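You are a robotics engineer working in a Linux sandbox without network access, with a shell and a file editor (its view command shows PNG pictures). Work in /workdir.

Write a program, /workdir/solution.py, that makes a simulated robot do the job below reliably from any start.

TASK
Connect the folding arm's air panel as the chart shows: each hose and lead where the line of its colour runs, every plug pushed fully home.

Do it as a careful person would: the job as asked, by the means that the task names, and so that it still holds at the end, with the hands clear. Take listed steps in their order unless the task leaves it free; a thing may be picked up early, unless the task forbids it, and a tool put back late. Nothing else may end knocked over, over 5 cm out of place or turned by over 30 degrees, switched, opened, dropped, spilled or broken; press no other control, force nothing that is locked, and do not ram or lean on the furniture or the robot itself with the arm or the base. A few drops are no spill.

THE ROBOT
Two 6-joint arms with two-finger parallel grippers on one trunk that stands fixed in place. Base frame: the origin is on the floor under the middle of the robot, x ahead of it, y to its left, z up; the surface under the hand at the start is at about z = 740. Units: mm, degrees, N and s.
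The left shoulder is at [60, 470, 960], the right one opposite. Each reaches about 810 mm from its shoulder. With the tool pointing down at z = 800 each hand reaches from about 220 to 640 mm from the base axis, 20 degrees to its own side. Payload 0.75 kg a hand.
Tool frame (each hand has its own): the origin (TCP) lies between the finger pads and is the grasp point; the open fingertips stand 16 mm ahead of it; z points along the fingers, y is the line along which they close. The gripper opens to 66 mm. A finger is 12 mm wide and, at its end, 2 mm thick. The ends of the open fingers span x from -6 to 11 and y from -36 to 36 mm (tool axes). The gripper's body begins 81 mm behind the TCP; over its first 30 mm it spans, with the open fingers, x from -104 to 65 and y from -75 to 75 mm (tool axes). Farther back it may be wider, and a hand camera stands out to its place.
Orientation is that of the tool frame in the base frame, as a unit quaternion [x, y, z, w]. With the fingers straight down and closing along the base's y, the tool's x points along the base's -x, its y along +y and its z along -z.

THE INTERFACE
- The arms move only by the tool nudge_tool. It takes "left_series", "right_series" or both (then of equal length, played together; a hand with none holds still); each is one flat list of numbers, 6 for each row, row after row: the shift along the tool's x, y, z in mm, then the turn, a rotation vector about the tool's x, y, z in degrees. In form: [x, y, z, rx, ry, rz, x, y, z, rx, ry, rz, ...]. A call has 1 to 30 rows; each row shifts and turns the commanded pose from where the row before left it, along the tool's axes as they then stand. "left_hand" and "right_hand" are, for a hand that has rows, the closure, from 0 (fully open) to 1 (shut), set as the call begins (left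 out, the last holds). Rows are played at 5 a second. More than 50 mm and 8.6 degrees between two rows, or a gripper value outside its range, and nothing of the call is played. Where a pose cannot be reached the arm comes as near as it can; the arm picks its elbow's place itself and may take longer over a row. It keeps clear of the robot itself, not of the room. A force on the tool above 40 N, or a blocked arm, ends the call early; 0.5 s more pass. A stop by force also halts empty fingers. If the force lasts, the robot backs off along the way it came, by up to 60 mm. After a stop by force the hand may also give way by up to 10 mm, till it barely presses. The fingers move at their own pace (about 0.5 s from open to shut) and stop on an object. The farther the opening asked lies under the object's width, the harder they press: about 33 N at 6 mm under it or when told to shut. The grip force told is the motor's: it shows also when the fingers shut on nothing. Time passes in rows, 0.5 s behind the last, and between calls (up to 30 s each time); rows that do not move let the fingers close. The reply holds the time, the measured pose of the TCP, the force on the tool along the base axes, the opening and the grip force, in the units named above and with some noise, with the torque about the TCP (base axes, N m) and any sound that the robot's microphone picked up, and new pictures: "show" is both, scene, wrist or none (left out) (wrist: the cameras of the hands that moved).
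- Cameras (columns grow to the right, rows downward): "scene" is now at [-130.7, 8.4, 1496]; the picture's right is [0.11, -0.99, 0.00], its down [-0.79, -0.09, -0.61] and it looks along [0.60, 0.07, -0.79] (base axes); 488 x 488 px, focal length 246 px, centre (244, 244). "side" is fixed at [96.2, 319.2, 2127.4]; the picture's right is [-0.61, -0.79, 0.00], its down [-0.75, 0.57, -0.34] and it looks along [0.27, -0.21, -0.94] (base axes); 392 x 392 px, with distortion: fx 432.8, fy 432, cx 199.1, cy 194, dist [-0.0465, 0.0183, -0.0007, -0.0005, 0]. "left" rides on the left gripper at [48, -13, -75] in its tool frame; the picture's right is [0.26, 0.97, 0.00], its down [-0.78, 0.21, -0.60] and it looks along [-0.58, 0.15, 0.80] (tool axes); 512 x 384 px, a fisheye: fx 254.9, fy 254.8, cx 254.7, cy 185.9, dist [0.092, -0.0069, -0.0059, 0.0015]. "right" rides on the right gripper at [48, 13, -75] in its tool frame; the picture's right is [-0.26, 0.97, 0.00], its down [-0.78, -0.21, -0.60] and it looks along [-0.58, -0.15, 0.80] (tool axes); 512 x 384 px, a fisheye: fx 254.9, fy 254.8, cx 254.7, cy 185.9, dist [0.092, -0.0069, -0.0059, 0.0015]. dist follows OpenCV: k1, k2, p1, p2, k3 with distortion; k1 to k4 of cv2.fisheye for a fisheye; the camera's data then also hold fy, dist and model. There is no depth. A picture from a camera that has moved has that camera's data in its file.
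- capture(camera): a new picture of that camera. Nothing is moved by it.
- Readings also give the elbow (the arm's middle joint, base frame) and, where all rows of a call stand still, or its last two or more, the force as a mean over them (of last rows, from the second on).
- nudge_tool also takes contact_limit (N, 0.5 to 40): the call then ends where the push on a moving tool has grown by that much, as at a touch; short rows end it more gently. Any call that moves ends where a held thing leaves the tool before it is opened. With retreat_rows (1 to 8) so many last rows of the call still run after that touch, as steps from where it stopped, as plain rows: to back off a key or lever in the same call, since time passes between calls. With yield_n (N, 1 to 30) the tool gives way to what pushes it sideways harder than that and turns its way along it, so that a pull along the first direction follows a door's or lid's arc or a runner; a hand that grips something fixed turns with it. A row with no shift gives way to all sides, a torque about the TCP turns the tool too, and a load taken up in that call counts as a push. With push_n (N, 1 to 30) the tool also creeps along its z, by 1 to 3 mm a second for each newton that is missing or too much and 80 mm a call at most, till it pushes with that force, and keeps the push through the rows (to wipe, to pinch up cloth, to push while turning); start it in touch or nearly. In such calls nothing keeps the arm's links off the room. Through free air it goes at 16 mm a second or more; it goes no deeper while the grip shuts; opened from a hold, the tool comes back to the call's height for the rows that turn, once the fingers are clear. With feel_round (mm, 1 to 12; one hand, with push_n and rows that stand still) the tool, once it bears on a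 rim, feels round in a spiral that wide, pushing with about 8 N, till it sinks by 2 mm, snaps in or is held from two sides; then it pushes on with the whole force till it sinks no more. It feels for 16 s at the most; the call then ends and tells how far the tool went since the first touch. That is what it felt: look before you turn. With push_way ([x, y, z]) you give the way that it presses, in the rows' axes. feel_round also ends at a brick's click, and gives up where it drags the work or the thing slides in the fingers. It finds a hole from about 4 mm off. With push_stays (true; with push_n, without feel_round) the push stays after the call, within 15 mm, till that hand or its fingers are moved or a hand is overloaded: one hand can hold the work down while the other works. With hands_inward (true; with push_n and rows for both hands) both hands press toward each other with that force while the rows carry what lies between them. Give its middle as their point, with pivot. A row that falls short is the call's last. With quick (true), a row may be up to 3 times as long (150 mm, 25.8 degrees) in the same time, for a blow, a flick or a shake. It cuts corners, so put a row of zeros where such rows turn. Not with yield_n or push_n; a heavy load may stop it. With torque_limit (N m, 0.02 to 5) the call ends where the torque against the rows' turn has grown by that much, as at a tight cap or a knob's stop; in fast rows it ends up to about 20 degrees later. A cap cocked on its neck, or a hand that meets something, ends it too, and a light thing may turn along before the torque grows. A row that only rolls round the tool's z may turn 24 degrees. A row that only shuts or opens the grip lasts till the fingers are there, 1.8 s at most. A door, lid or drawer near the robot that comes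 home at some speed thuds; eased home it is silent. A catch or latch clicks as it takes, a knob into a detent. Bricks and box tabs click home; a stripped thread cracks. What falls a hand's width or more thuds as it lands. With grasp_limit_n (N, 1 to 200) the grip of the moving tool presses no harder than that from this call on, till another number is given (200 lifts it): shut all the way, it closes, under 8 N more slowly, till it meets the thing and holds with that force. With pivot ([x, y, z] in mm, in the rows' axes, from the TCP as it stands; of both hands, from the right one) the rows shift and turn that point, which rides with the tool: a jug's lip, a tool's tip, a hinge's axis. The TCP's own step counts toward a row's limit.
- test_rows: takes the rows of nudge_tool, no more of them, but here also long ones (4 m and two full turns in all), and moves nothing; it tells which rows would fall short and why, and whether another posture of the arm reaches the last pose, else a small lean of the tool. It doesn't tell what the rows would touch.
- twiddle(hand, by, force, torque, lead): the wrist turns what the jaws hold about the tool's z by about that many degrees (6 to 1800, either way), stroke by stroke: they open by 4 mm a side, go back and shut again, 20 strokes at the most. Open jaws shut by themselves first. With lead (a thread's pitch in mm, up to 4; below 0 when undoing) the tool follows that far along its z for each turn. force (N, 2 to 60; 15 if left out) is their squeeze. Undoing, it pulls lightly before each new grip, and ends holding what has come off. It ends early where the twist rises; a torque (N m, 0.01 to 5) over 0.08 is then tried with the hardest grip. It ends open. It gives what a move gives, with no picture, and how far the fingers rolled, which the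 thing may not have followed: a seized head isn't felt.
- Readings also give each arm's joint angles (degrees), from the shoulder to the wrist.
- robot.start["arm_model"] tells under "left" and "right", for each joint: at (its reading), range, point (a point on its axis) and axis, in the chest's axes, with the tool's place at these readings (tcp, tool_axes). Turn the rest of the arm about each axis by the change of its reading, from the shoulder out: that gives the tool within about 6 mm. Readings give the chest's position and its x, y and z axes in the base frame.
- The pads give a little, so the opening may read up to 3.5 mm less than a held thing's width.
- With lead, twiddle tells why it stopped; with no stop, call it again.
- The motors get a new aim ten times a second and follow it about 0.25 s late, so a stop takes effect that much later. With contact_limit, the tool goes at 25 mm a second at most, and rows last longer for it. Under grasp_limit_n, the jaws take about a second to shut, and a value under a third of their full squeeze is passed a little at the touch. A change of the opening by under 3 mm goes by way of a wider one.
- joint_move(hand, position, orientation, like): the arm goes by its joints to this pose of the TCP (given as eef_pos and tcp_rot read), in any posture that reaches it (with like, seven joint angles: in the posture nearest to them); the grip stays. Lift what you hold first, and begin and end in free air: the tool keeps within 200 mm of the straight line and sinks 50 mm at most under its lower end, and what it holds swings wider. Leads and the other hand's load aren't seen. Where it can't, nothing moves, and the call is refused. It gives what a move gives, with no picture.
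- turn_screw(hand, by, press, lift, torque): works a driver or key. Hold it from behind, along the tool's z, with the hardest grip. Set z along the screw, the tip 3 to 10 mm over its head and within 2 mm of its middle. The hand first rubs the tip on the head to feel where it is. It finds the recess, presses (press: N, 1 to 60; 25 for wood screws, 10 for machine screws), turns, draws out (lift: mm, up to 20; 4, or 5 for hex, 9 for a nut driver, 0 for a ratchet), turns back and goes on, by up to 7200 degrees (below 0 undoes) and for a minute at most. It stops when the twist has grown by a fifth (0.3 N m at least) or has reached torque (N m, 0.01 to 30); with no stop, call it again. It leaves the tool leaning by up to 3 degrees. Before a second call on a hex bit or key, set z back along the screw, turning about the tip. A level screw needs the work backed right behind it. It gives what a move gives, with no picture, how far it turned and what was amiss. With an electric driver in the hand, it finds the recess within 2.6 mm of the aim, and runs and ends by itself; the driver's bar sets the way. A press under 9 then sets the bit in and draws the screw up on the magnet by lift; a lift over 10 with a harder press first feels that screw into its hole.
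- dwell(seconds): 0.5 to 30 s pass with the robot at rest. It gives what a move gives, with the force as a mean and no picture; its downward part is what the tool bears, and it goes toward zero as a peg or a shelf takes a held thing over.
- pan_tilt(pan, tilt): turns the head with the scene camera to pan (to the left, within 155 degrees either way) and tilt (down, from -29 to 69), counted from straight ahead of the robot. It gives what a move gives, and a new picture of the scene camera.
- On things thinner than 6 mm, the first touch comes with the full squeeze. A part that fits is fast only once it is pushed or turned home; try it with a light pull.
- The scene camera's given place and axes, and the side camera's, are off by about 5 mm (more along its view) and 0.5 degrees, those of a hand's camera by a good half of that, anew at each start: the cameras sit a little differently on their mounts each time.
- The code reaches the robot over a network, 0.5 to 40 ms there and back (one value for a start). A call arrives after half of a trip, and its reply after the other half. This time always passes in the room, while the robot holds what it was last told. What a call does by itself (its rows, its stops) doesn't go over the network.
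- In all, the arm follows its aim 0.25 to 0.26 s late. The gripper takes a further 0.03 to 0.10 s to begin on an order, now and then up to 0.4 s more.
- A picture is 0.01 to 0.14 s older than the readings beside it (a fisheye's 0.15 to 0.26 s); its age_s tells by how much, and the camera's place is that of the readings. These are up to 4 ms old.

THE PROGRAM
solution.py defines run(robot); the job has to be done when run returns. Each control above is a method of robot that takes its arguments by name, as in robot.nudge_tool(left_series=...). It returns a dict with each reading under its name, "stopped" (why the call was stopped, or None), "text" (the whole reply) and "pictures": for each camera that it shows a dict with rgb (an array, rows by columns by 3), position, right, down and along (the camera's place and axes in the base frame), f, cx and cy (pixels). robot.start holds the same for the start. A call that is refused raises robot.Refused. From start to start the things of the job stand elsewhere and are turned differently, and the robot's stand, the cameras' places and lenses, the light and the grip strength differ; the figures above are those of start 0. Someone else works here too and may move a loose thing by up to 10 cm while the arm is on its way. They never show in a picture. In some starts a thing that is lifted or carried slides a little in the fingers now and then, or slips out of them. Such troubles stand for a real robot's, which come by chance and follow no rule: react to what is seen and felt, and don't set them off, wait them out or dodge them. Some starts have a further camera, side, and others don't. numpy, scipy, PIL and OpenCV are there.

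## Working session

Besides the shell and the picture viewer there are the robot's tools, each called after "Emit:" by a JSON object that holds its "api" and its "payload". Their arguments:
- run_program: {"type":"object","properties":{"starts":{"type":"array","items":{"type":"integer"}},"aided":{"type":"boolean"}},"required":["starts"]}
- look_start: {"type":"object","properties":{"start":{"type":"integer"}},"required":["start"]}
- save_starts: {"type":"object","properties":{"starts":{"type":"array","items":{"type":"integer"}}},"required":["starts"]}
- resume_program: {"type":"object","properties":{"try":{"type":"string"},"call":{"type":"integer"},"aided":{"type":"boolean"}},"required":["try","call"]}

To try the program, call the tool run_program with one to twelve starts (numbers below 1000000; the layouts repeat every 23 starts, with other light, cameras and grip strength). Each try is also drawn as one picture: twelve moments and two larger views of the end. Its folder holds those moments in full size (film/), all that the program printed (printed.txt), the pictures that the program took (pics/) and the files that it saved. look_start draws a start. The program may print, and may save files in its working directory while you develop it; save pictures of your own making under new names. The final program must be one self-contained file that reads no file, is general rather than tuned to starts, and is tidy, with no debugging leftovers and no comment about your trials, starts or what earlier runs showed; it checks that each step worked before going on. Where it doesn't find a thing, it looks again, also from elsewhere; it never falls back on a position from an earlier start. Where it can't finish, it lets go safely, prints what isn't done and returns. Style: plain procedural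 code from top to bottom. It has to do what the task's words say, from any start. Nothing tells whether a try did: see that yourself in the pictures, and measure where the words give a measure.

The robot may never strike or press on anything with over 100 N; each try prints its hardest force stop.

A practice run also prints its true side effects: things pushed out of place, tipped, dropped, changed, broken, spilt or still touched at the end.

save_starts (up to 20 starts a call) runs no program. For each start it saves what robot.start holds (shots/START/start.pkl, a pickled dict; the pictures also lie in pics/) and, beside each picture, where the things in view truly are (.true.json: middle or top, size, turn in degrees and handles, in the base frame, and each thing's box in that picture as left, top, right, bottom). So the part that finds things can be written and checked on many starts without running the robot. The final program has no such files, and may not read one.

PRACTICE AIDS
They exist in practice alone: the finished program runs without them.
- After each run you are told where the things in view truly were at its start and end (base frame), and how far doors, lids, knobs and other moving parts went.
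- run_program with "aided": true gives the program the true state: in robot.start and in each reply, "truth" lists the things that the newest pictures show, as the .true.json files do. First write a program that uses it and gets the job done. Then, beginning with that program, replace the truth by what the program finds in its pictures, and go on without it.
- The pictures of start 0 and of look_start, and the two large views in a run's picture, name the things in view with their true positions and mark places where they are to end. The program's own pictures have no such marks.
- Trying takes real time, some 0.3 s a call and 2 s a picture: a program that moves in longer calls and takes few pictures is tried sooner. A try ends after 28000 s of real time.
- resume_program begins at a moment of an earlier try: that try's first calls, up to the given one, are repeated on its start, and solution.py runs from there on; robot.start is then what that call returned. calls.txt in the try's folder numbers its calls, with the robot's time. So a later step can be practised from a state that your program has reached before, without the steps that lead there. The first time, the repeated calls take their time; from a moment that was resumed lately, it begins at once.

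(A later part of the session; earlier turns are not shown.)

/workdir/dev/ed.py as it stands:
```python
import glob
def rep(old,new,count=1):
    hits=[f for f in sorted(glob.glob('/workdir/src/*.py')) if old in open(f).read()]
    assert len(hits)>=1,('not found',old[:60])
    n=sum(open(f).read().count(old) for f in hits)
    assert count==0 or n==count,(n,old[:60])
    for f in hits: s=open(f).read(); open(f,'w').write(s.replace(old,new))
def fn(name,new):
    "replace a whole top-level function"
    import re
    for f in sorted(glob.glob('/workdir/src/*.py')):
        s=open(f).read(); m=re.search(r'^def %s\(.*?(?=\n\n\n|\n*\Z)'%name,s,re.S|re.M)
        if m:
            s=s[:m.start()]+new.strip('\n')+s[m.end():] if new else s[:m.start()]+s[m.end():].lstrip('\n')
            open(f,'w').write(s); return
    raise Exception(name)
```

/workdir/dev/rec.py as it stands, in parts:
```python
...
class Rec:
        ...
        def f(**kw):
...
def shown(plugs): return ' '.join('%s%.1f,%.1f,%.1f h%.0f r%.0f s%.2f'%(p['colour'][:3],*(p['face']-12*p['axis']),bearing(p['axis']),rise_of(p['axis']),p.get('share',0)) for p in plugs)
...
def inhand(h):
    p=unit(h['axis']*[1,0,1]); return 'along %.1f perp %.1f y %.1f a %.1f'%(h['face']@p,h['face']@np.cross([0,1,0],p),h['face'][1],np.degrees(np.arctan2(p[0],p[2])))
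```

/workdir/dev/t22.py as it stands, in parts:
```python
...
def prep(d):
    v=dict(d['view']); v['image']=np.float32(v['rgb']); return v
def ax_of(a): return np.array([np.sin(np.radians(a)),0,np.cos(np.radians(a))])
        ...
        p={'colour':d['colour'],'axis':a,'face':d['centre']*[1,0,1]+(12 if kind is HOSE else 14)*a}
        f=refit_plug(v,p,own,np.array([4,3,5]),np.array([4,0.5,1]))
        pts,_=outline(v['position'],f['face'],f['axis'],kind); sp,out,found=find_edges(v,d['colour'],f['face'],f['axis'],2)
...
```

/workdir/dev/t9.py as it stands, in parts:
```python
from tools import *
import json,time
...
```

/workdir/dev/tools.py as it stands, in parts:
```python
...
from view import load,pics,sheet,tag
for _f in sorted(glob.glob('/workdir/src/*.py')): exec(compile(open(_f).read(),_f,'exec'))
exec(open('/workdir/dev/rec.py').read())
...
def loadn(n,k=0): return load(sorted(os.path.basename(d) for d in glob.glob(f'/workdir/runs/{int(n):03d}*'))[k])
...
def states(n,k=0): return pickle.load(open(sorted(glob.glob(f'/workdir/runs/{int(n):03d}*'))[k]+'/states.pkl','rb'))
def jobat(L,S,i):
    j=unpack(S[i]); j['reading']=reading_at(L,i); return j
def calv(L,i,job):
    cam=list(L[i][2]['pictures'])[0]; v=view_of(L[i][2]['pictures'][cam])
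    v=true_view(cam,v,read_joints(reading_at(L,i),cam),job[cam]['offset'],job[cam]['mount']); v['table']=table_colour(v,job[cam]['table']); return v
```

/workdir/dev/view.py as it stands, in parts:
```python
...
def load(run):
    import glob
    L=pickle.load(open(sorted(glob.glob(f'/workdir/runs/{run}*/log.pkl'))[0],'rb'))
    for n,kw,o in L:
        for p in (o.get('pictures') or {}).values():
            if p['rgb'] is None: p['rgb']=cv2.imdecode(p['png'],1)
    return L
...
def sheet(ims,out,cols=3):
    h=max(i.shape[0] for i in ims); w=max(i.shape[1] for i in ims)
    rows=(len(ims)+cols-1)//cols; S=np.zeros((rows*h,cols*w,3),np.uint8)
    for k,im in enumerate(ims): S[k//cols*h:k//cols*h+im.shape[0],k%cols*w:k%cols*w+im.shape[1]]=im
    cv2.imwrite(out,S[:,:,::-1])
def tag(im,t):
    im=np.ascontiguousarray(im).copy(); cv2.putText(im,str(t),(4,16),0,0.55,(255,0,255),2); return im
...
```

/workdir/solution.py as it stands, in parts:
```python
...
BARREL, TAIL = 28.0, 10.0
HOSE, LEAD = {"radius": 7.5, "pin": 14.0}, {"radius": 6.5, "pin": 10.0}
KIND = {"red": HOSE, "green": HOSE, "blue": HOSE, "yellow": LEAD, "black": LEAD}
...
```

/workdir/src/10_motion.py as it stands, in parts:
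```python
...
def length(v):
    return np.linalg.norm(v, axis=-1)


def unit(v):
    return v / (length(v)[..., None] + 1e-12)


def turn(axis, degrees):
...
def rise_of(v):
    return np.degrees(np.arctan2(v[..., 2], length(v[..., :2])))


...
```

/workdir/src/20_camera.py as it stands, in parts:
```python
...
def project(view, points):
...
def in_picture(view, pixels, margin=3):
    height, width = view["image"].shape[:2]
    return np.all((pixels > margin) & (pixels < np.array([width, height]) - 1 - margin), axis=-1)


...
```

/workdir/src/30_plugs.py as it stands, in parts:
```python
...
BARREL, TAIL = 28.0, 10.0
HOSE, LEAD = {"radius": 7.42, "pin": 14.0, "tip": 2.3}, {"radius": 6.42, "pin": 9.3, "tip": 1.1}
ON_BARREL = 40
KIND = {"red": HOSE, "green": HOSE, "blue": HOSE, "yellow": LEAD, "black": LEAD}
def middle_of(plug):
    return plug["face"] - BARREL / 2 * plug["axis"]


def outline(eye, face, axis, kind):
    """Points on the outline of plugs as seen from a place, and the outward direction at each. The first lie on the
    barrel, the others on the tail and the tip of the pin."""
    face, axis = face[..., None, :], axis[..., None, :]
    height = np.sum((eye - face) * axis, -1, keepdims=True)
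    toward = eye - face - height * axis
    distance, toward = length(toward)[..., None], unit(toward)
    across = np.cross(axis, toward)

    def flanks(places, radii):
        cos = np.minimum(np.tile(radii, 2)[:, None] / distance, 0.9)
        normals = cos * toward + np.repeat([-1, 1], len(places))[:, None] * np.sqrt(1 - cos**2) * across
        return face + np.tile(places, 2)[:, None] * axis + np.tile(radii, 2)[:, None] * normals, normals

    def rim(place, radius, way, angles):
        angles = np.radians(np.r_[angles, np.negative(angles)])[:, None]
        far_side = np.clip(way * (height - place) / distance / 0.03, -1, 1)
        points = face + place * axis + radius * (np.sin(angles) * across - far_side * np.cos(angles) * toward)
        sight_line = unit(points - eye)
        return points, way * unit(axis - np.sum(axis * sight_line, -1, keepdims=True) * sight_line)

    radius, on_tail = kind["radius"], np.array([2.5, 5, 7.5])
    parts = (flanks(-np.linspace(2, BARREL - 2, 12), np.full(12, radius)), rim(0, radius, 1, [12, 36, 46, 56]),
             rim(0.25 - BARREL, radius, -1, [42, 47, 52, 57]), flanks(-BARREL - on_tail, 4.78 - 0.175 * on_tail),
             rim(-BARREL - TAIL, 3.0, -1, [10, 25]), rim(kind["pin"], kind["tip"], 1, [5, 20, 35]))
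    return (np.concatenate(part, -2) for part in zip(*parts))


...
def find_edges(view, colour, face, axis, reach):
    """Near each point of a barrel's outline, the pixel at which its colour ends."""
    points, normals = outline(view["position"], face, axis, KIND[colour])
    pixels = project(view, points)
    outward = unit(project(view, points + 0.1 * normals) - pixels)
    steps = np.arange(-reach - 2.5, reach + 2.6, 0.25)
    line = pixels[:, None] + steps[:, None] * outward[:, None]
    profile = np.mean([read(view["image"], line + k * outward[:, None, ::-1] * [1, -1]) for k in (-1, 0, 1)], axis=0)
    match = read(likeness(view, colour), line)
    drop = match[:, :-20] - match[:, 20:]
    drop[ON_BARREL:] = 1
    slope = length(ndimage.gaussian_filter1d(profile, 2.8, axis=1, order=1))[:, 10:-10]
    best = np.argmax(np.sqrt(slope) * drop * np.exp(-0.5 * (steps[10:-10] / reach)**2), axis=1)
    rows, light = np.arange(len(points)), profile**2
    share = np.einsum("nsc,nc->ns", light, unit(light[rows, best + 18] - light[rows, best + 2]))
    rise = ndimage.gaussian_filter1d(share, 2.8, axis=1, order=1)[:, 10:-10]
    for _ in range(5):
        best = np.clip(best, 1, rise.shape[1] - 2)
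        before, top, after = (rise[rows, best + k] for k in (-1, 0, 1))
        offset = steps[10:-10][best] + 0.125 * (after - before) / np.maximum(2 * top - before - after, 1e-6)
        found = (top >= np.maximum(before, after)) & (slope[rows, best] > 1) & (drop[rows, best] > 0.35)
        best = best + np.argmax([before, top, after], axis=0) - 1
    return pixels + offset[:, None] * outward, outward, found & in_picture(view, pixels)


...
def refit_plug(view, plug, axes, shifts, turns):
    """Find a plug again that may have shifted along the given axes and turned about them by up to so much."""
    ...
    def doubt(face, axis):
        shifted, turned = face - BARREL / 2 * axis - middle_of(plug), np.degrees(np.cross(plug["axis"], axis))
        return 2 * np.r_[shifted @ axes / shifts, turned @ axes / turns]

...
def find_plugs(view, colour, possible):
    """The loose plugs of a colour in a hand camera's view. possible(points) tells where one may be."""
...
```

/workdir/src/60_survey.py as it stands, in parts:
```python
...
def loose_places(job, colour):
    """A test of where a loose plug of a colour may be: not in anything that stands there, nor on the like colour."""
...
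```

View /workdir/v/s.png

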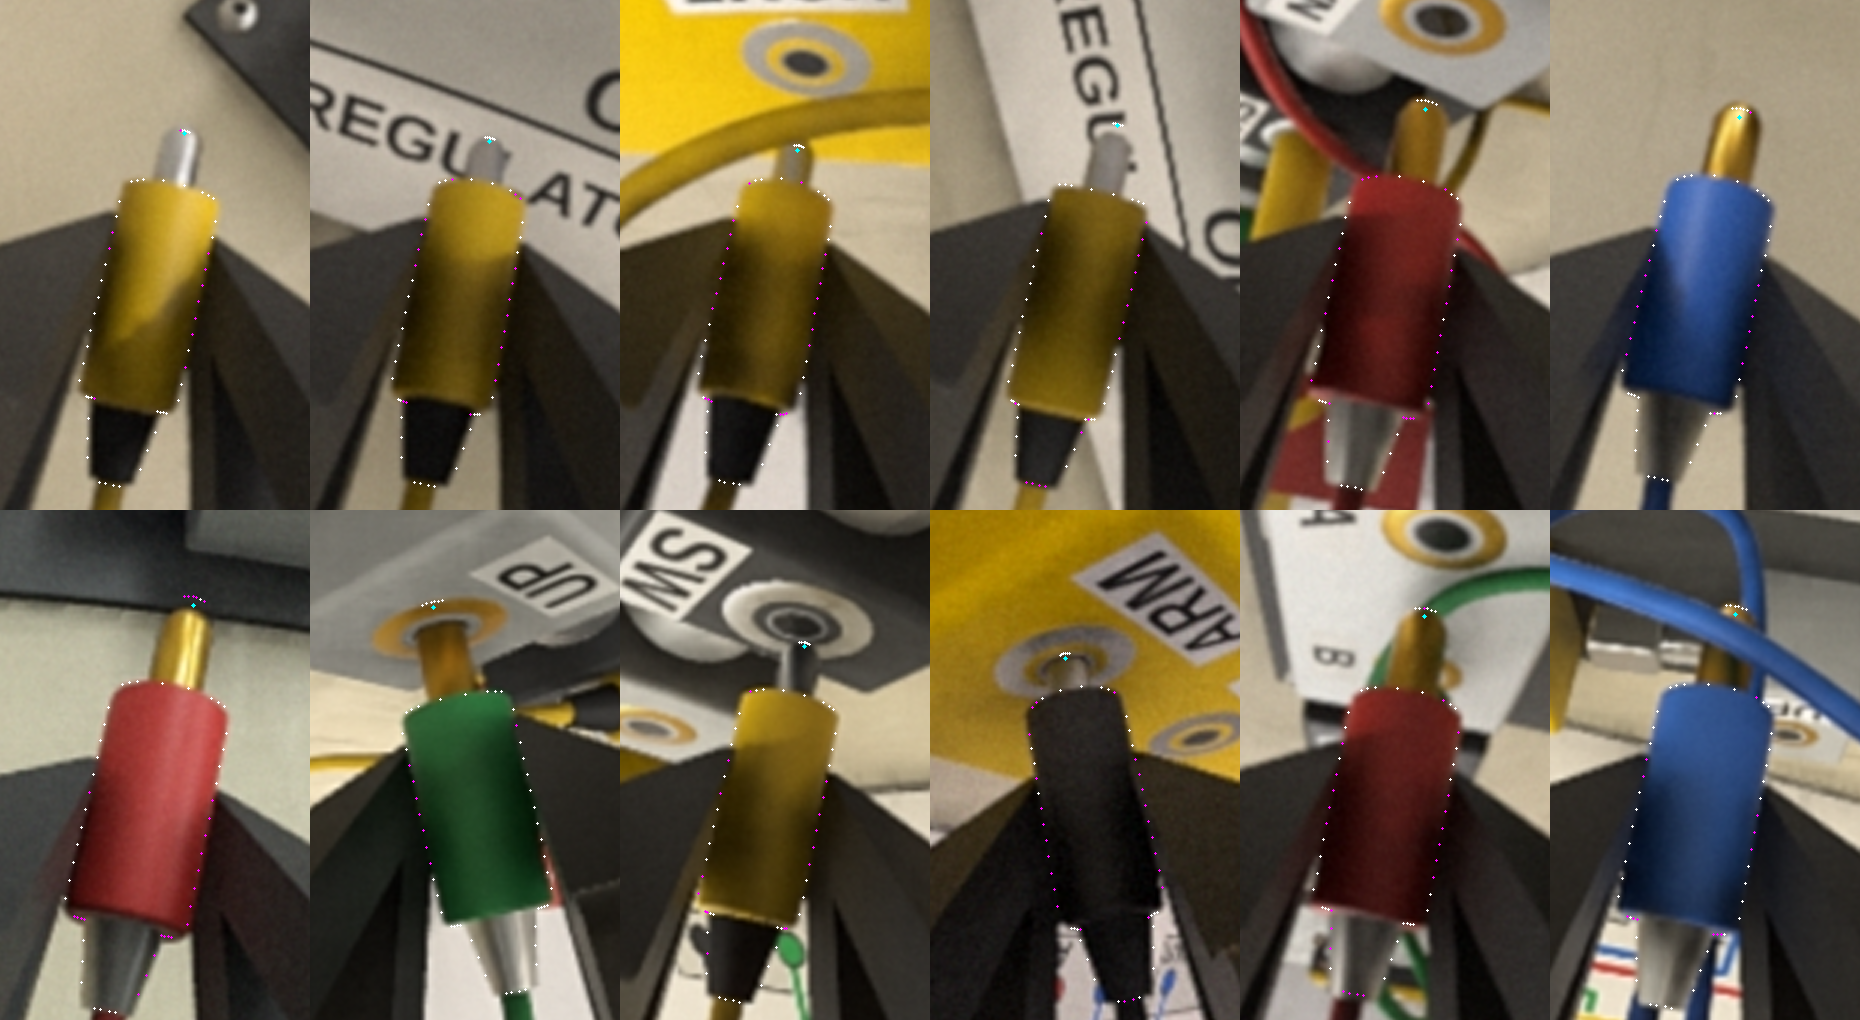

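```bash
cd /workdir/dev; cat > e.py <<'E'
from ed import *
rep('''HOSE, LEAD = {"radius": 7.42, "pin": 14.0, "tip": 2.3}, {"radius": 6.42, "pin": 9.3, "tip": 1.1}
''','''HOSE = {"radius": 7.42, "pin": 14.0, "shank": 3.45, "tip": 2.3}
LEAD = {"radius": 6.42, "pin": 9.3, "shank": 2.65, "tip": 1.1}
''')
rep('''    radius, on_tail = kind["radius"], np.array([2.5, 5, 7.5])
    parts = (flanks(-np.linspace(2, BARREL - 2, 12), np.full(12, radius)), rim(0, radius, 1, [12, 36, 46, 56]),
             rim(0.25 - BARREL, radius, -1, [42, 47, 52, 57]), flanks(-BARREL - on_tail, 4.78 - 0.175 * on_tail),
             rim(-BARREL - TAIL, 3.0, -1, [10, 25]), rim(kind["pin"], kind["tip"], 1, [5, 20, 35]))
''','''    radius, on_tail = kind["radius"], np.array([2.5, 5, 7.5])
    parts = (flanks(-np.linspace(1.5, BARREL - 1.5, 12), np.full(12, radius)), rim(0, radius, 1, [8, 20, 34, 43, 52, 61]),
             rim(0.25 - BARREL, radius, -1, [45, 55]), flanks(-BARREL - on_tail, 4.78 - 0.175 * on_tail),
             flanks(kind["pin"] * np.array([0.45, 0.65]), np.full(2, kind["shank"])),
             rim(-BARREL - TAIL, 3.0, -1, [10, 28]), rim(kind["pin"], kind["tip"], 1, [10, 35]))
''')
rep('''        sight_line = unit(points - eye)
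        return points, way * unit(axis - np.sum(axis * sight_line, -1, keepdims=True) * sight_line)
''','''        normals = unit(np.cross(points - eye, np.cross(points - face, axis)))
        return points, way * normals * np.sign(np.sum(normals * axis, -1, keepdims=True))
''')
rep('''    drop[ON_BARREL:] = 1
''','''    drop[ON_BARREL * (reach > 1.5):] = 1
''')
fn('fit_plug','''
def fit_plug(view, colour, face, axis, doubt, reaches=(5, 4, 3, 2)):
    """Fit a plug's outline to a picture, seeking its edges within fewer and fewer pixels. doubt(face, axis) gives the
    misfit with what is known besides. The plug's share is the part of its outline that the picture confirms."""
    tilts = np.linalg.svd(axis[None])[2][1:]
    middle = face - BARREL / 2 * axis

    def pose(x):
        turned = unit(axis + x[3:] @ tilts / 20)
        return middle + x[:3] + BARREL / 2 * turned, turned

    def gaps(x):
        points, _ = outline(view["position"], *pose(x), KIND[colour])
        return np.sum((project(view, points) - spots) * outward, -1)[found]

    def misfit(x):
        gap = gaps(x)
        return np.r_[np.sign(gap) * np.sqrt(np.log1p((gap / slack)**2)) * slack / 0.25, doubt(*pose(x)), x / 50]

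    x = np.zeros(5)
    for reach in reaches:
        spots, outward, found = find_edges(view, colour, *pose(x), reach)
        slack = 0.2 + reach**2 / 14
        x = least_squares(misfit, x, max_nfev=15).x
    face, axis = pose(x)
    return {"colour": colour, "face": face, "axis": axis, "share": np.sum(np.exp(-(gaps(x) / (2 * slack))**2)) / len(found)}
''')
E
python3 e.py
cat > t24.py <<'E'
from t22 import *
import time
def measure(v,p,spread):
    a=p['axis']; own=np.array([np.cross([0,1,0],a),[0,1,0],a]).T
    b=refit_plug(v,p,own,np.array([3,3,8]),np.array([3,3,1])); fits=[]
    for da in (-15,-10,-5,0,5,10,15):
        a=turn('y',da)@b['axis']; m=middle_of(b)
        fits.append(fit_plug(v,p['colour'],m+14*a,a,lambda f,x:np.r_[(x-a)/[0.03,0.03,0.03],(f-14*x-m)/3],(2,1.5,1,1)))
    return fits
if __name__=='__main__':
  rng=np.random.default_rng(0); R={}
  for d in D:
    if not d['alphas']: continue
    al=[a for a in d['alphas'] if 30<a<95]
    if not al: continue
    if d['tilt']<40:
        if d['tilt']>2 or d['z']<818: continue
        al=[np.degrees(np.arctan2(-d['up'][0],-d['up'][2]))]
    v=prep(d); a=ax_of(al[0]+rng.uniform(-12,12)); kind=KIND[d['colour']]
    p={'colour':d['colour'],'axis':a,'face':d['centre']*[1,0,1]+(12 if kind is HOSE else 14)*a}
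    t0=time.time(); F=measure(v,p,10); f=max(F,key=lambda f:f['share'])
    e=[np.degrees(np.arctan2(f['axis'][0],f['axis'][2]))-al[0] for f in F+[f]]
    R.setdefault((d['colour'],d['tilt']>40),[]).append(e[-1])
    if abs(e[-1])>3: print(d['id'][1:],d['colour'][:3],d['tilt'],round(al[0]),np.round(e,1),np.round([f['share'] for f in F],2),'%.2f'%(time.time()-t0))
  for k,e in R.items(): print(k,len(e),np.median(e).round(1),np.percentile(np.abs(e),[50,80,100]).round(1))
E
python3 t24.py | sed 's/np.float64//g'
```

```text
(0, 93) yel 1 44 [-1.3 -1.  -0.6  7.7 10.2 15.2 20.2  7.7] [0.33 0.5  0.45 0.56 0.46 0.47 0.35] 1.26
(0, 235) yel 84 64 [-0.3  0.1  0.5  8.  10.5 12.4 15.2  8. ] [0.35 0.48 0.57 0.66 0.52 0.36 0.28] 1.23
(0, 453) red 0 44 [-0.1  0.1  0.3  9.7 10.  16.5 22.5  9.7] [0.33 0.49 0.52 0.54 0.46 0.39 0.3 ] 1.57
(0, 587) red 2 45 [-6.7 -3.3  2.7  3.   6.8  8.8 15.6  3. ] [0.36 0.43 0.44 0.6  0.51 0.44 0.28] 1.53
(0, 589) red 2 45 [-4.2  1.7  2.1  7.6  8.9 12.  17.9  7.6] [0.28 0.25 0.45 0.5  0.41 0.24 0.24] 1.66
(1, 70) yel 2 45 [-15.6  -7.2  -4.4  -4.    0.4   2.2   6.5  -4. ] [0.21 0.3  0.49 0.72 0.57 0.41 0.3 ] 1.20
(1, 277) yel 0 46 [-0.5  1.5  2.2  8.9  9.3 10.5 21.7  8.9] [0.35 0.45 0.64 0.71 0.58 0.45 0.22] 1.29
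(1, 613) red 1 45 [-2.9 -1.9  0.6  3.   3.4  4.4 14.   3. ] [0.34 0.39 0.55 0.75 0.59 0.43 0.26] 1.21
(2, 409) red 1 45 [-5.6  0.4  0.7  3.9  7.1  7.8 17.4  3.9] [0.3  0.37 0.56 0.72 0.58 0.44 0.32] 1.66
('yellow', True) 18 -0.2 [0.6 1.5 8. ]
('yellow', False) 14 0.0 [1.  3.2 8.9]
('green', True) 10 -0.4 [1.2 1.9 1.9]
('green', False) 9 1.2 [1.3 1.7 2.1]
('red', True) 22 0.2 [0.6 1.5 2.3]
('red', False) 11 1.0 [1.  3.9 9.7]
('black', True) 3 -0.2 [0.2 0.5 0.8]
('black', False) 4 1.1 [1.1 1.8 2.7]
('blue', True) 8 0.4 [0.5 0.8 1.7]
('blue', False) 8 1.1 [1.1 1.5 1.7]
```

```bash
cd /workdir/dev; cat > t25.py <<'E'
from t24 import *
ims=[]
for id in eval(sys.argv[1]):
    d=[d for d in D if d['id'][1:]==id][0]; v=prep(d)
    al=d['alphas'][0] if d['tilt']>40 else np.degrees(np.arctan2(-d['up'][0],-d['up'][2])); a=ax_of(al+8); kind=KIND[d['colour']]
    p={'colour':d['colour'],'axis':a,'face':d['centre']*[1,0,1]+(12 if kind is HOSE else 14)*a}
    F=measure(v,p,10); e=[np.degrees(np.arctan2(f['axis'][0],f['axis'][2]))-al for f in F]
    for f in (max(F,key=lambda f:f['share']),F[np.argmin(np.abs(e))]):
        print(id,al,inhand(f),f['share'],f['axis'])
        pts,_=outline(v['position'],f['face'],f['axis'],kind); uv=project(v,pts); sp,o,fo=find_edges(v,d['colour'],f['face'],f['axis'],1)
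        c=project(v,f['face']-12*f['axis']).astype(int)-[32,78]; z=6
        im=cv2.warpAffine(np.uint8((v['image']/255)**0.7*255),np.array([[z,0,-c[0]*z],[0,z,-c[1]*z]],float),(64*z,156*z),flags=cv2.INTER_CUBIC)
        for u,s,k in zip(uv,sp,fo):
            g=length(u-s); cv2.circle(im,tuple(((u-c)*z).round().astype(int).tolist()),2,(255,0,255) if not k else (255,255,255) if g<0.3 else (0,255,255) if g<0.6 else (255,0,0),-1)
        ims.append(tag(im,id))
sheet(ims,'/workdir/v/s.png',6)
E
python3 t25.py "[(0,235),(0,453),(1,277)]"
```

```text
(0, 235) 63.5 along 18.7 perp -7.5 y -0.7 a 71.5 0.6608330296116894 [ 0.95 -0.03  0.32]
(0, 235) 63.5 along 19.9 perp -8.9 y -0.3 a 63.6 0.48389238601035084 [ 0.9  -0.01  0.44]
(0, 453) 44.460109324432885 along 22.1 perp -6.1 y -0.2 a 54.2 0.5408095131069768 [ 0.81 -0.02  0.58]
(0, 453) 44.460109324432885 along 22.8 perp -4.8 y 0.1 a 44.4 0.35396235463498965 [ 0.7  -0.    0.71]
(1, 277) 46.03236491548225 along 25.3 perp -6.9 y -0.7 a 54.9 0.7069143279403804 [ 0.82 -0.03  0.57]
(1, 277) 46.03236491548225 along 26.3 perp -4.8 y -0.5 a 45.6 0.34693501821334394 [ 0.71 -0.01  0.7 ]
```

View /workdir/v/s.png

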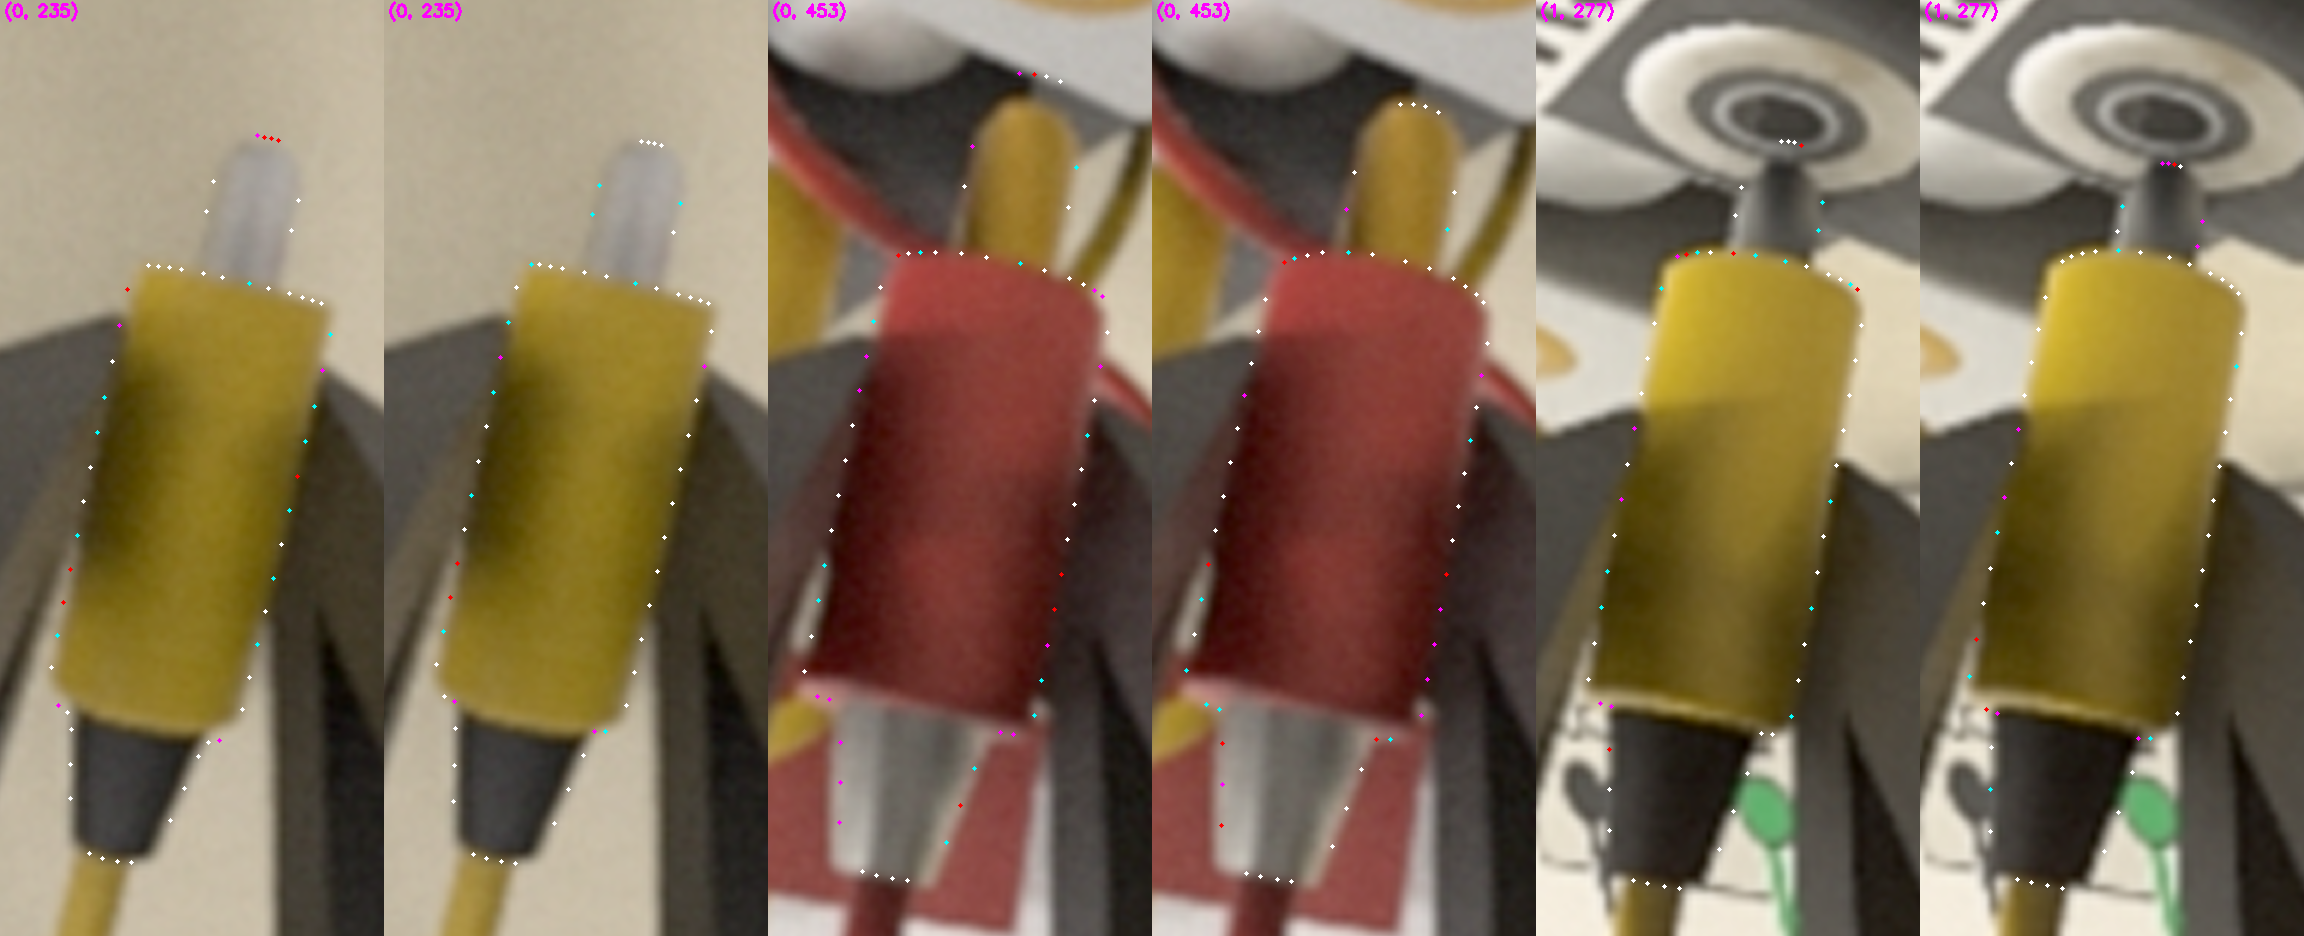

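```bash
cd /workdir/dev; cat > e.py <<'E'
from ed import *
fn('fit_plug','''
def fit_plug(view, colour, face, axis, doubt, reaches=(5, 4, 3, 2, 2)):
    """Fit a plug's outline to a picture, seeking its edges within fewer and fewer pixels. doubt(face, axis) gives the
    misfit with what is known besides. The plug's share is the part of its outline that the picture confirms."""
    for reach in reaches:
        spots, outward, found = find_edges(view, colour, face, axis, reach)
        tilts = np.linalg.svd(axis[None])[2][1:] / 20
        changes = np.vstack([np.zeros(5), 0.01 * np.eye(5)])
        axes = unit(axis + changes[:, 3:] @ tilts)
        faces = face + changes[:, :3] + BARREL / 2 * (axes - axis)
        points, _ = outline(view["position"], faces, axes, KIND[colour])
        gaps = np.sum((project(view, points) - spots) * outward, -1)[:, found]
        misfits = np.hstack([gaps / 0.25, [doubt(*pose) for pose in zip(faces, axes)], changes / 3])
        slopes, change, slack = (misfits[1:] - misfits[0]) / 0.01, np.zeros(5), 0.2 + reach**2 / 14
        weights = np.ones(misfits.shape[1])
        for loose in (4, 3, 2, 1.5, 1, 1, 1):
            gap = 0.25 * (misfits[0] + change @ slopes)[:found.sum()]
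            weights[:found.sum()] = 1 / (1 + (gap / slack / loose)**2)
            change = -np.linalg.solve(slopes * weights @ slopes.T, slopes * weights @ misfits[0])
        turned = unit(axis + change[3:] @ tilts)
        face, axis = face + change[:3] + BARREL / 2 * (turned - axis), turned
    return {"colour": colour, "face": face, "axis": axis, "share": np.sum(np.exp(-(gap / 2 / slack)**2)) / len(found)}
''')
E
python3 e.py; sed -i 's/(2,1.5,1,1)/(3,2,1.5,1,1,1)/' t24.py; python3 t24.py | sed 's/np.float64//g'; sed -i 's/\[0.03,0.03,0.03\]/0.08/' t24.py;  python3 t24.py | sed 's/np.float64//g'
```

```text
(0, 379) gre 82 77 [-15.9 -12.5  -2.7  -1.2   2.3   7.5   8.8   7.5] [0.41 0.37 0.53 0.51 0.54 0.54 0.53] 0.13
(0, 440) red 91 86 [-11.5  -1.2  -0.4   0.8   2.5   4.2  12.4   4.2] [0.41 0.6  0.62 0.63 0.64 0.64 0.46] 0.14
(1, 70) yel 2 45 [-11.5  -5.   -4.4  -4.   -3.5   2.4   4.   -4. ] [0.52 0.71 0.72 0.73 0.72 0.67 0.63] 0.12
(1, 301) yel 2 46 [-8.8 -1.1 -0.6  0.1  5.1  6.2  9.9  5.1] [0.49 0.66 0.67 0.67 0.7  0.69 0.6 ] 0.13
(1, 446) gre 1 45 [-12.9  -3.6  -3.    2.2   3.1   4.9   7.8  -3.6] [0.52 0.65 0.65 0.64 0.64 0.61 0.59] 0.13
('yellow', True) 18 -0.3 [0.7 0.9 2.5]
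('yellow', False) 14 -0.3 [0.9 2.3 5.1]
('green', True) 10 0.7 [1.  1.6 7.5]
('green', False) 9 0.9 [1.2 1.8 3.6]
('red', True) 22 -0.1 [0.7 1.9 4.2]
('red', False) 11 0.8 [0.8 1.4 2.7]
('black', True) 3 -0.2 [0.2 0.5 0.8]
('black', False) 4 1.1 [1.1 1.5 1.9]
('blue', True) 8 0.3 [0.5 0.7 1.5]
('blue', False) 8 1.2 [1.2 1.5 1.7]
(0, 379) gre 82 77 [-15.9 -15.7  -2.1  -1.1  -0.8   6.7   6.9   6.9] [0.41 0.41 0.53 0.51 0.5  0.54 0.54] 0.12
(1, 70) yel 2 45 [-4.2 -4.1 -4.1 -4.  -4.  -3.9 -3.8 -4. ] [0.72 0.72 0.72 0.73 0.73 0.73 0.73] 0.12
(1, 301) yel 2 46 [-0.4 -0.3 -0.2 -0.1  5.   5.1  5.2  5.2] [0.67 0.67 0.67 0.67 0.7  0.7  0.7 ] 0.13
(1, 446) gre 1 45 [-3.3 -3.  -3.   2.2  2.3  2.4  2.6 -3.3] [0.65 0.65 0.65 0.64 0.64 0.64 0.64] 0.14
(2, 61) yel 90 51 [-3.1 -3.1 -3.  -3.  -3.   9.3  9.4 -3.1] [0.64 0.64 0.63 0.62 0.62 0.55 0.55] 0.13
('yellow', True) 18 -0.3 [0.5 1.1 3.1]
('yellow', False) 14 -0.1 [1.2 2.2 5.2]
('green', True) 10 0.3 [0.8 1.4 6.9]
('green', False) 9 1.0 [1.3 1.7 3.3]
('red', True) 22 -0.0 [0.6 1.5 2.8]
('red', False) 11 0.8 [0.8 1.  2.7]
('black', True) 3 -0.1 [0.1 0.5 0.8]
('black', False) 4 1.0 [1.  1.7 2.6]
('blue', True) 8 0.3 [0.4 0.7 1.5]
('blue', False) 8 1.1 [1.1 1.5 1.8]
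```

```bash
cd /workdir/dev; python3 t9.py; cp -r ../src /tmp/srcnew; sed 's#/workdir/src/#/workdir/old/v4/#' tools.py > /tmp/tools_old.py; sed 's/^from tools/import sys; sys.path.insert(0,"\/tmp"); from tools_old/' t9.py | sed 's#v/s.png#v/s_old.png#' > /tmp/t9o.py; python3 /tmp/t9o.py
```

```text
{'red': [67, 0, 66], 'green': [75, 0, 67], 'blue': [83, 0, 76], 'yellow': [37, 0, 57], 'black': [8, 2, 116]} 0.040623082518577575 2
{'red': [73, 0, 60], 'green': [77, 0, 65], 'blue': [89, 0, 70], 'yellow': [30, 0, 64], 'black': [7, 1, 117]} 0.08801880776882172 1
```

```bash
cd /workdir/dev; cat > mkloose.py <<'E'
from tools import *
D=[]
for n,k in [tuple(map(int,a.split(':'))) for a in sys.argv[2:]]:
    L=loadn(n,k); S=states(n,k); last=None
    for i,(name,kw,o) in enumerate(L):
        if name!='capture' or i not in S or 'panel' not in S[i] or i<26: continue
        job=jobat(L,S,i); side=kw['camera']
        if job[side]['width']<45: continue
        v=calv(L,i,job); T=[t for t in o.get('truth') or [] if 'plug' in t['name']]
        key=(side,tuple((v['position']/25).round()),tuple(sorted((t['name'],tuple(np.round(np.array(t['centre'])/8))) for t in T if length(np.array(t['centre'])-v['position'])<330)))
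        if any(key==d['key'] for d in D[-60:]): continue
        w={q:v[q] for q in ('f','fy','cx','cy','dist','model','table','position','axes')}; w['png']=cv2.imencode('.png',v['rgb'])[1]
        D.append(dict(id=(n,k,i),key=key,view=w,truth=T,job={q:job[q] for q in ('panel','home','chart')}))
pickle.dump(D,open(sys.argv[1],'wb')); print(len(D))
E
python3 mkloose.py /workdir/v/loose.pkl 12:0 12:1 12:2
cat > t26.py <<'E'
from tools import *
import time
D=pickle.load(open(sys.argv[1] if len(sys.argv)>1 else '/workdir/v/loose.pkl','rb'))
st={c:[0,0,0] for c in KIND}; FP=[]; MS=[]; errs=[]; t0=time.time()
for d in D:
    v=dict(d['view']); v['rgb']=cv2.imdecode(v['png'],1); v['image']=np.float32(v['rgb']); job=d['job']
    for col in KIND:
        P=find_plugs(v,col,loose_places(job,col)); T=[t for t in d['truth'] if t['name'].startswith(col) and t['tilt']>25]; used=set()
        for p in P:
            c=p['face']-12*p['axis']; ray=unit(c-v['position'])
            hit=[n for n,t in enumerate(T) if length(np.cross(np.array(t['centre'])-v['position'],ray))<16]
            if hit:
                t=T[hit[0]]; used.add(hit[0]); st[col][0]+=1; errs.append((c[2]-t['centre'][2],-rise_of(p['axis'])-(90-t['tilt']),t['centre'][2],p['share']))
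            else: st[col][1]+=1; FP.append((d['id'],col,project(v,c),shown([p]),v['rgb']))
        for n,t in enumerate(T):
            c=np.array(t['centre']); u=project(v,c)
            if n not in used and length(c-v['position'])<340 and in_picture(v,u,25) and u[1]<150: st[col][2]+=1; MS.append((d['id'],col,u,str(t['centre'])+str(t['tilt']),v['rgb']))
print(st,len(D),round(time.time()-t0)); e=np.array(errs); fl=e[:,2]<752
print('flat: dz',np.percentile(e[fl,0],[2,50,90,98]),'dslope',np.percentile(e[fl,1],[2,50,90,98]),'share',np.percentile(e[:,3],[2,10,50])); print('raised',(~fl).sum(),np.percentile(e[~fl,0],[5,25,50,75,95]))
def crops(X):
    ims=[]
    for id,col,u,txt,rgb in X:
        o=u-32; ims.append(tag(cv2.warpAffine(rgb,np.array([[3,0,-3*o[0]],[0,3,-3*o[1]]]),(192,192),flags=cv2.INTER_CUBIC),'%d,%d %s'%(*id[1:],col[:3])))
    return ims
for f in FP[:12]: print(f[0],f[3])
rng=np.random.default_rng(0)
sheet(crops(FP[:10])+[np.zeros((192,192,3),np.uint8)]+crops([MS[j] for j in sorted(rng.permutation(len(MS))[:39])]),'/workdir/v/s.png',10)
E
python3 t26.py
```

```text
162
{'red': [65, 7, 7], 'green': [50, 2, 0], 'blue': [47, 2, 0], 'yellow': [96, 3, 14], 'black': [60, 0, 9]} 162 46
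flat: dz [-6.27 -0.2   1.59  2.33] dslope [-12.23   0.06   0.66   1.23] share [0.57 0.62 0.8 ]
raised 22 [-42.72  -8.96  -5.87  -0.52   6.07]
(12, 0, 345) gre483.4,63.4,747.6 h-126 r1 s0.55
(12, 0, 370) yel535.5,-47.6,785.4 h-29 r28 s0.69
(12, 0, 792) blu488.5,176.3,747.7 h128 r-0 s0.55
(12, 0, 807) red489.0,35.7,748.4 h115 r-1 s0.59
(12, 1, 820) red570.9,107.3,800.5 h137 r-4 s0.77
(12, 1, 880) red574.2,103.5,796.7 h136 r-4 s0.75
(12, 1, 1060) red620.9,76.8,747.4 h156 r-0 s0.70
(12, 2, 33) yel486.3,12.1,745.7 h-113 r36 s0.65
(12, 2, 243) blu516.6,211.1,759.7 h55 r-29 s0.69
(12, 2, 286) gre498.4,-7.9,745.8 h-157 r1 s0.62
(12, 2, 423) red615.3,183.7,746.4 h147 r-0 s0.58
(12, 2, 469) yel488.5,16.9,743.1 h-114 r34 s0.68
```

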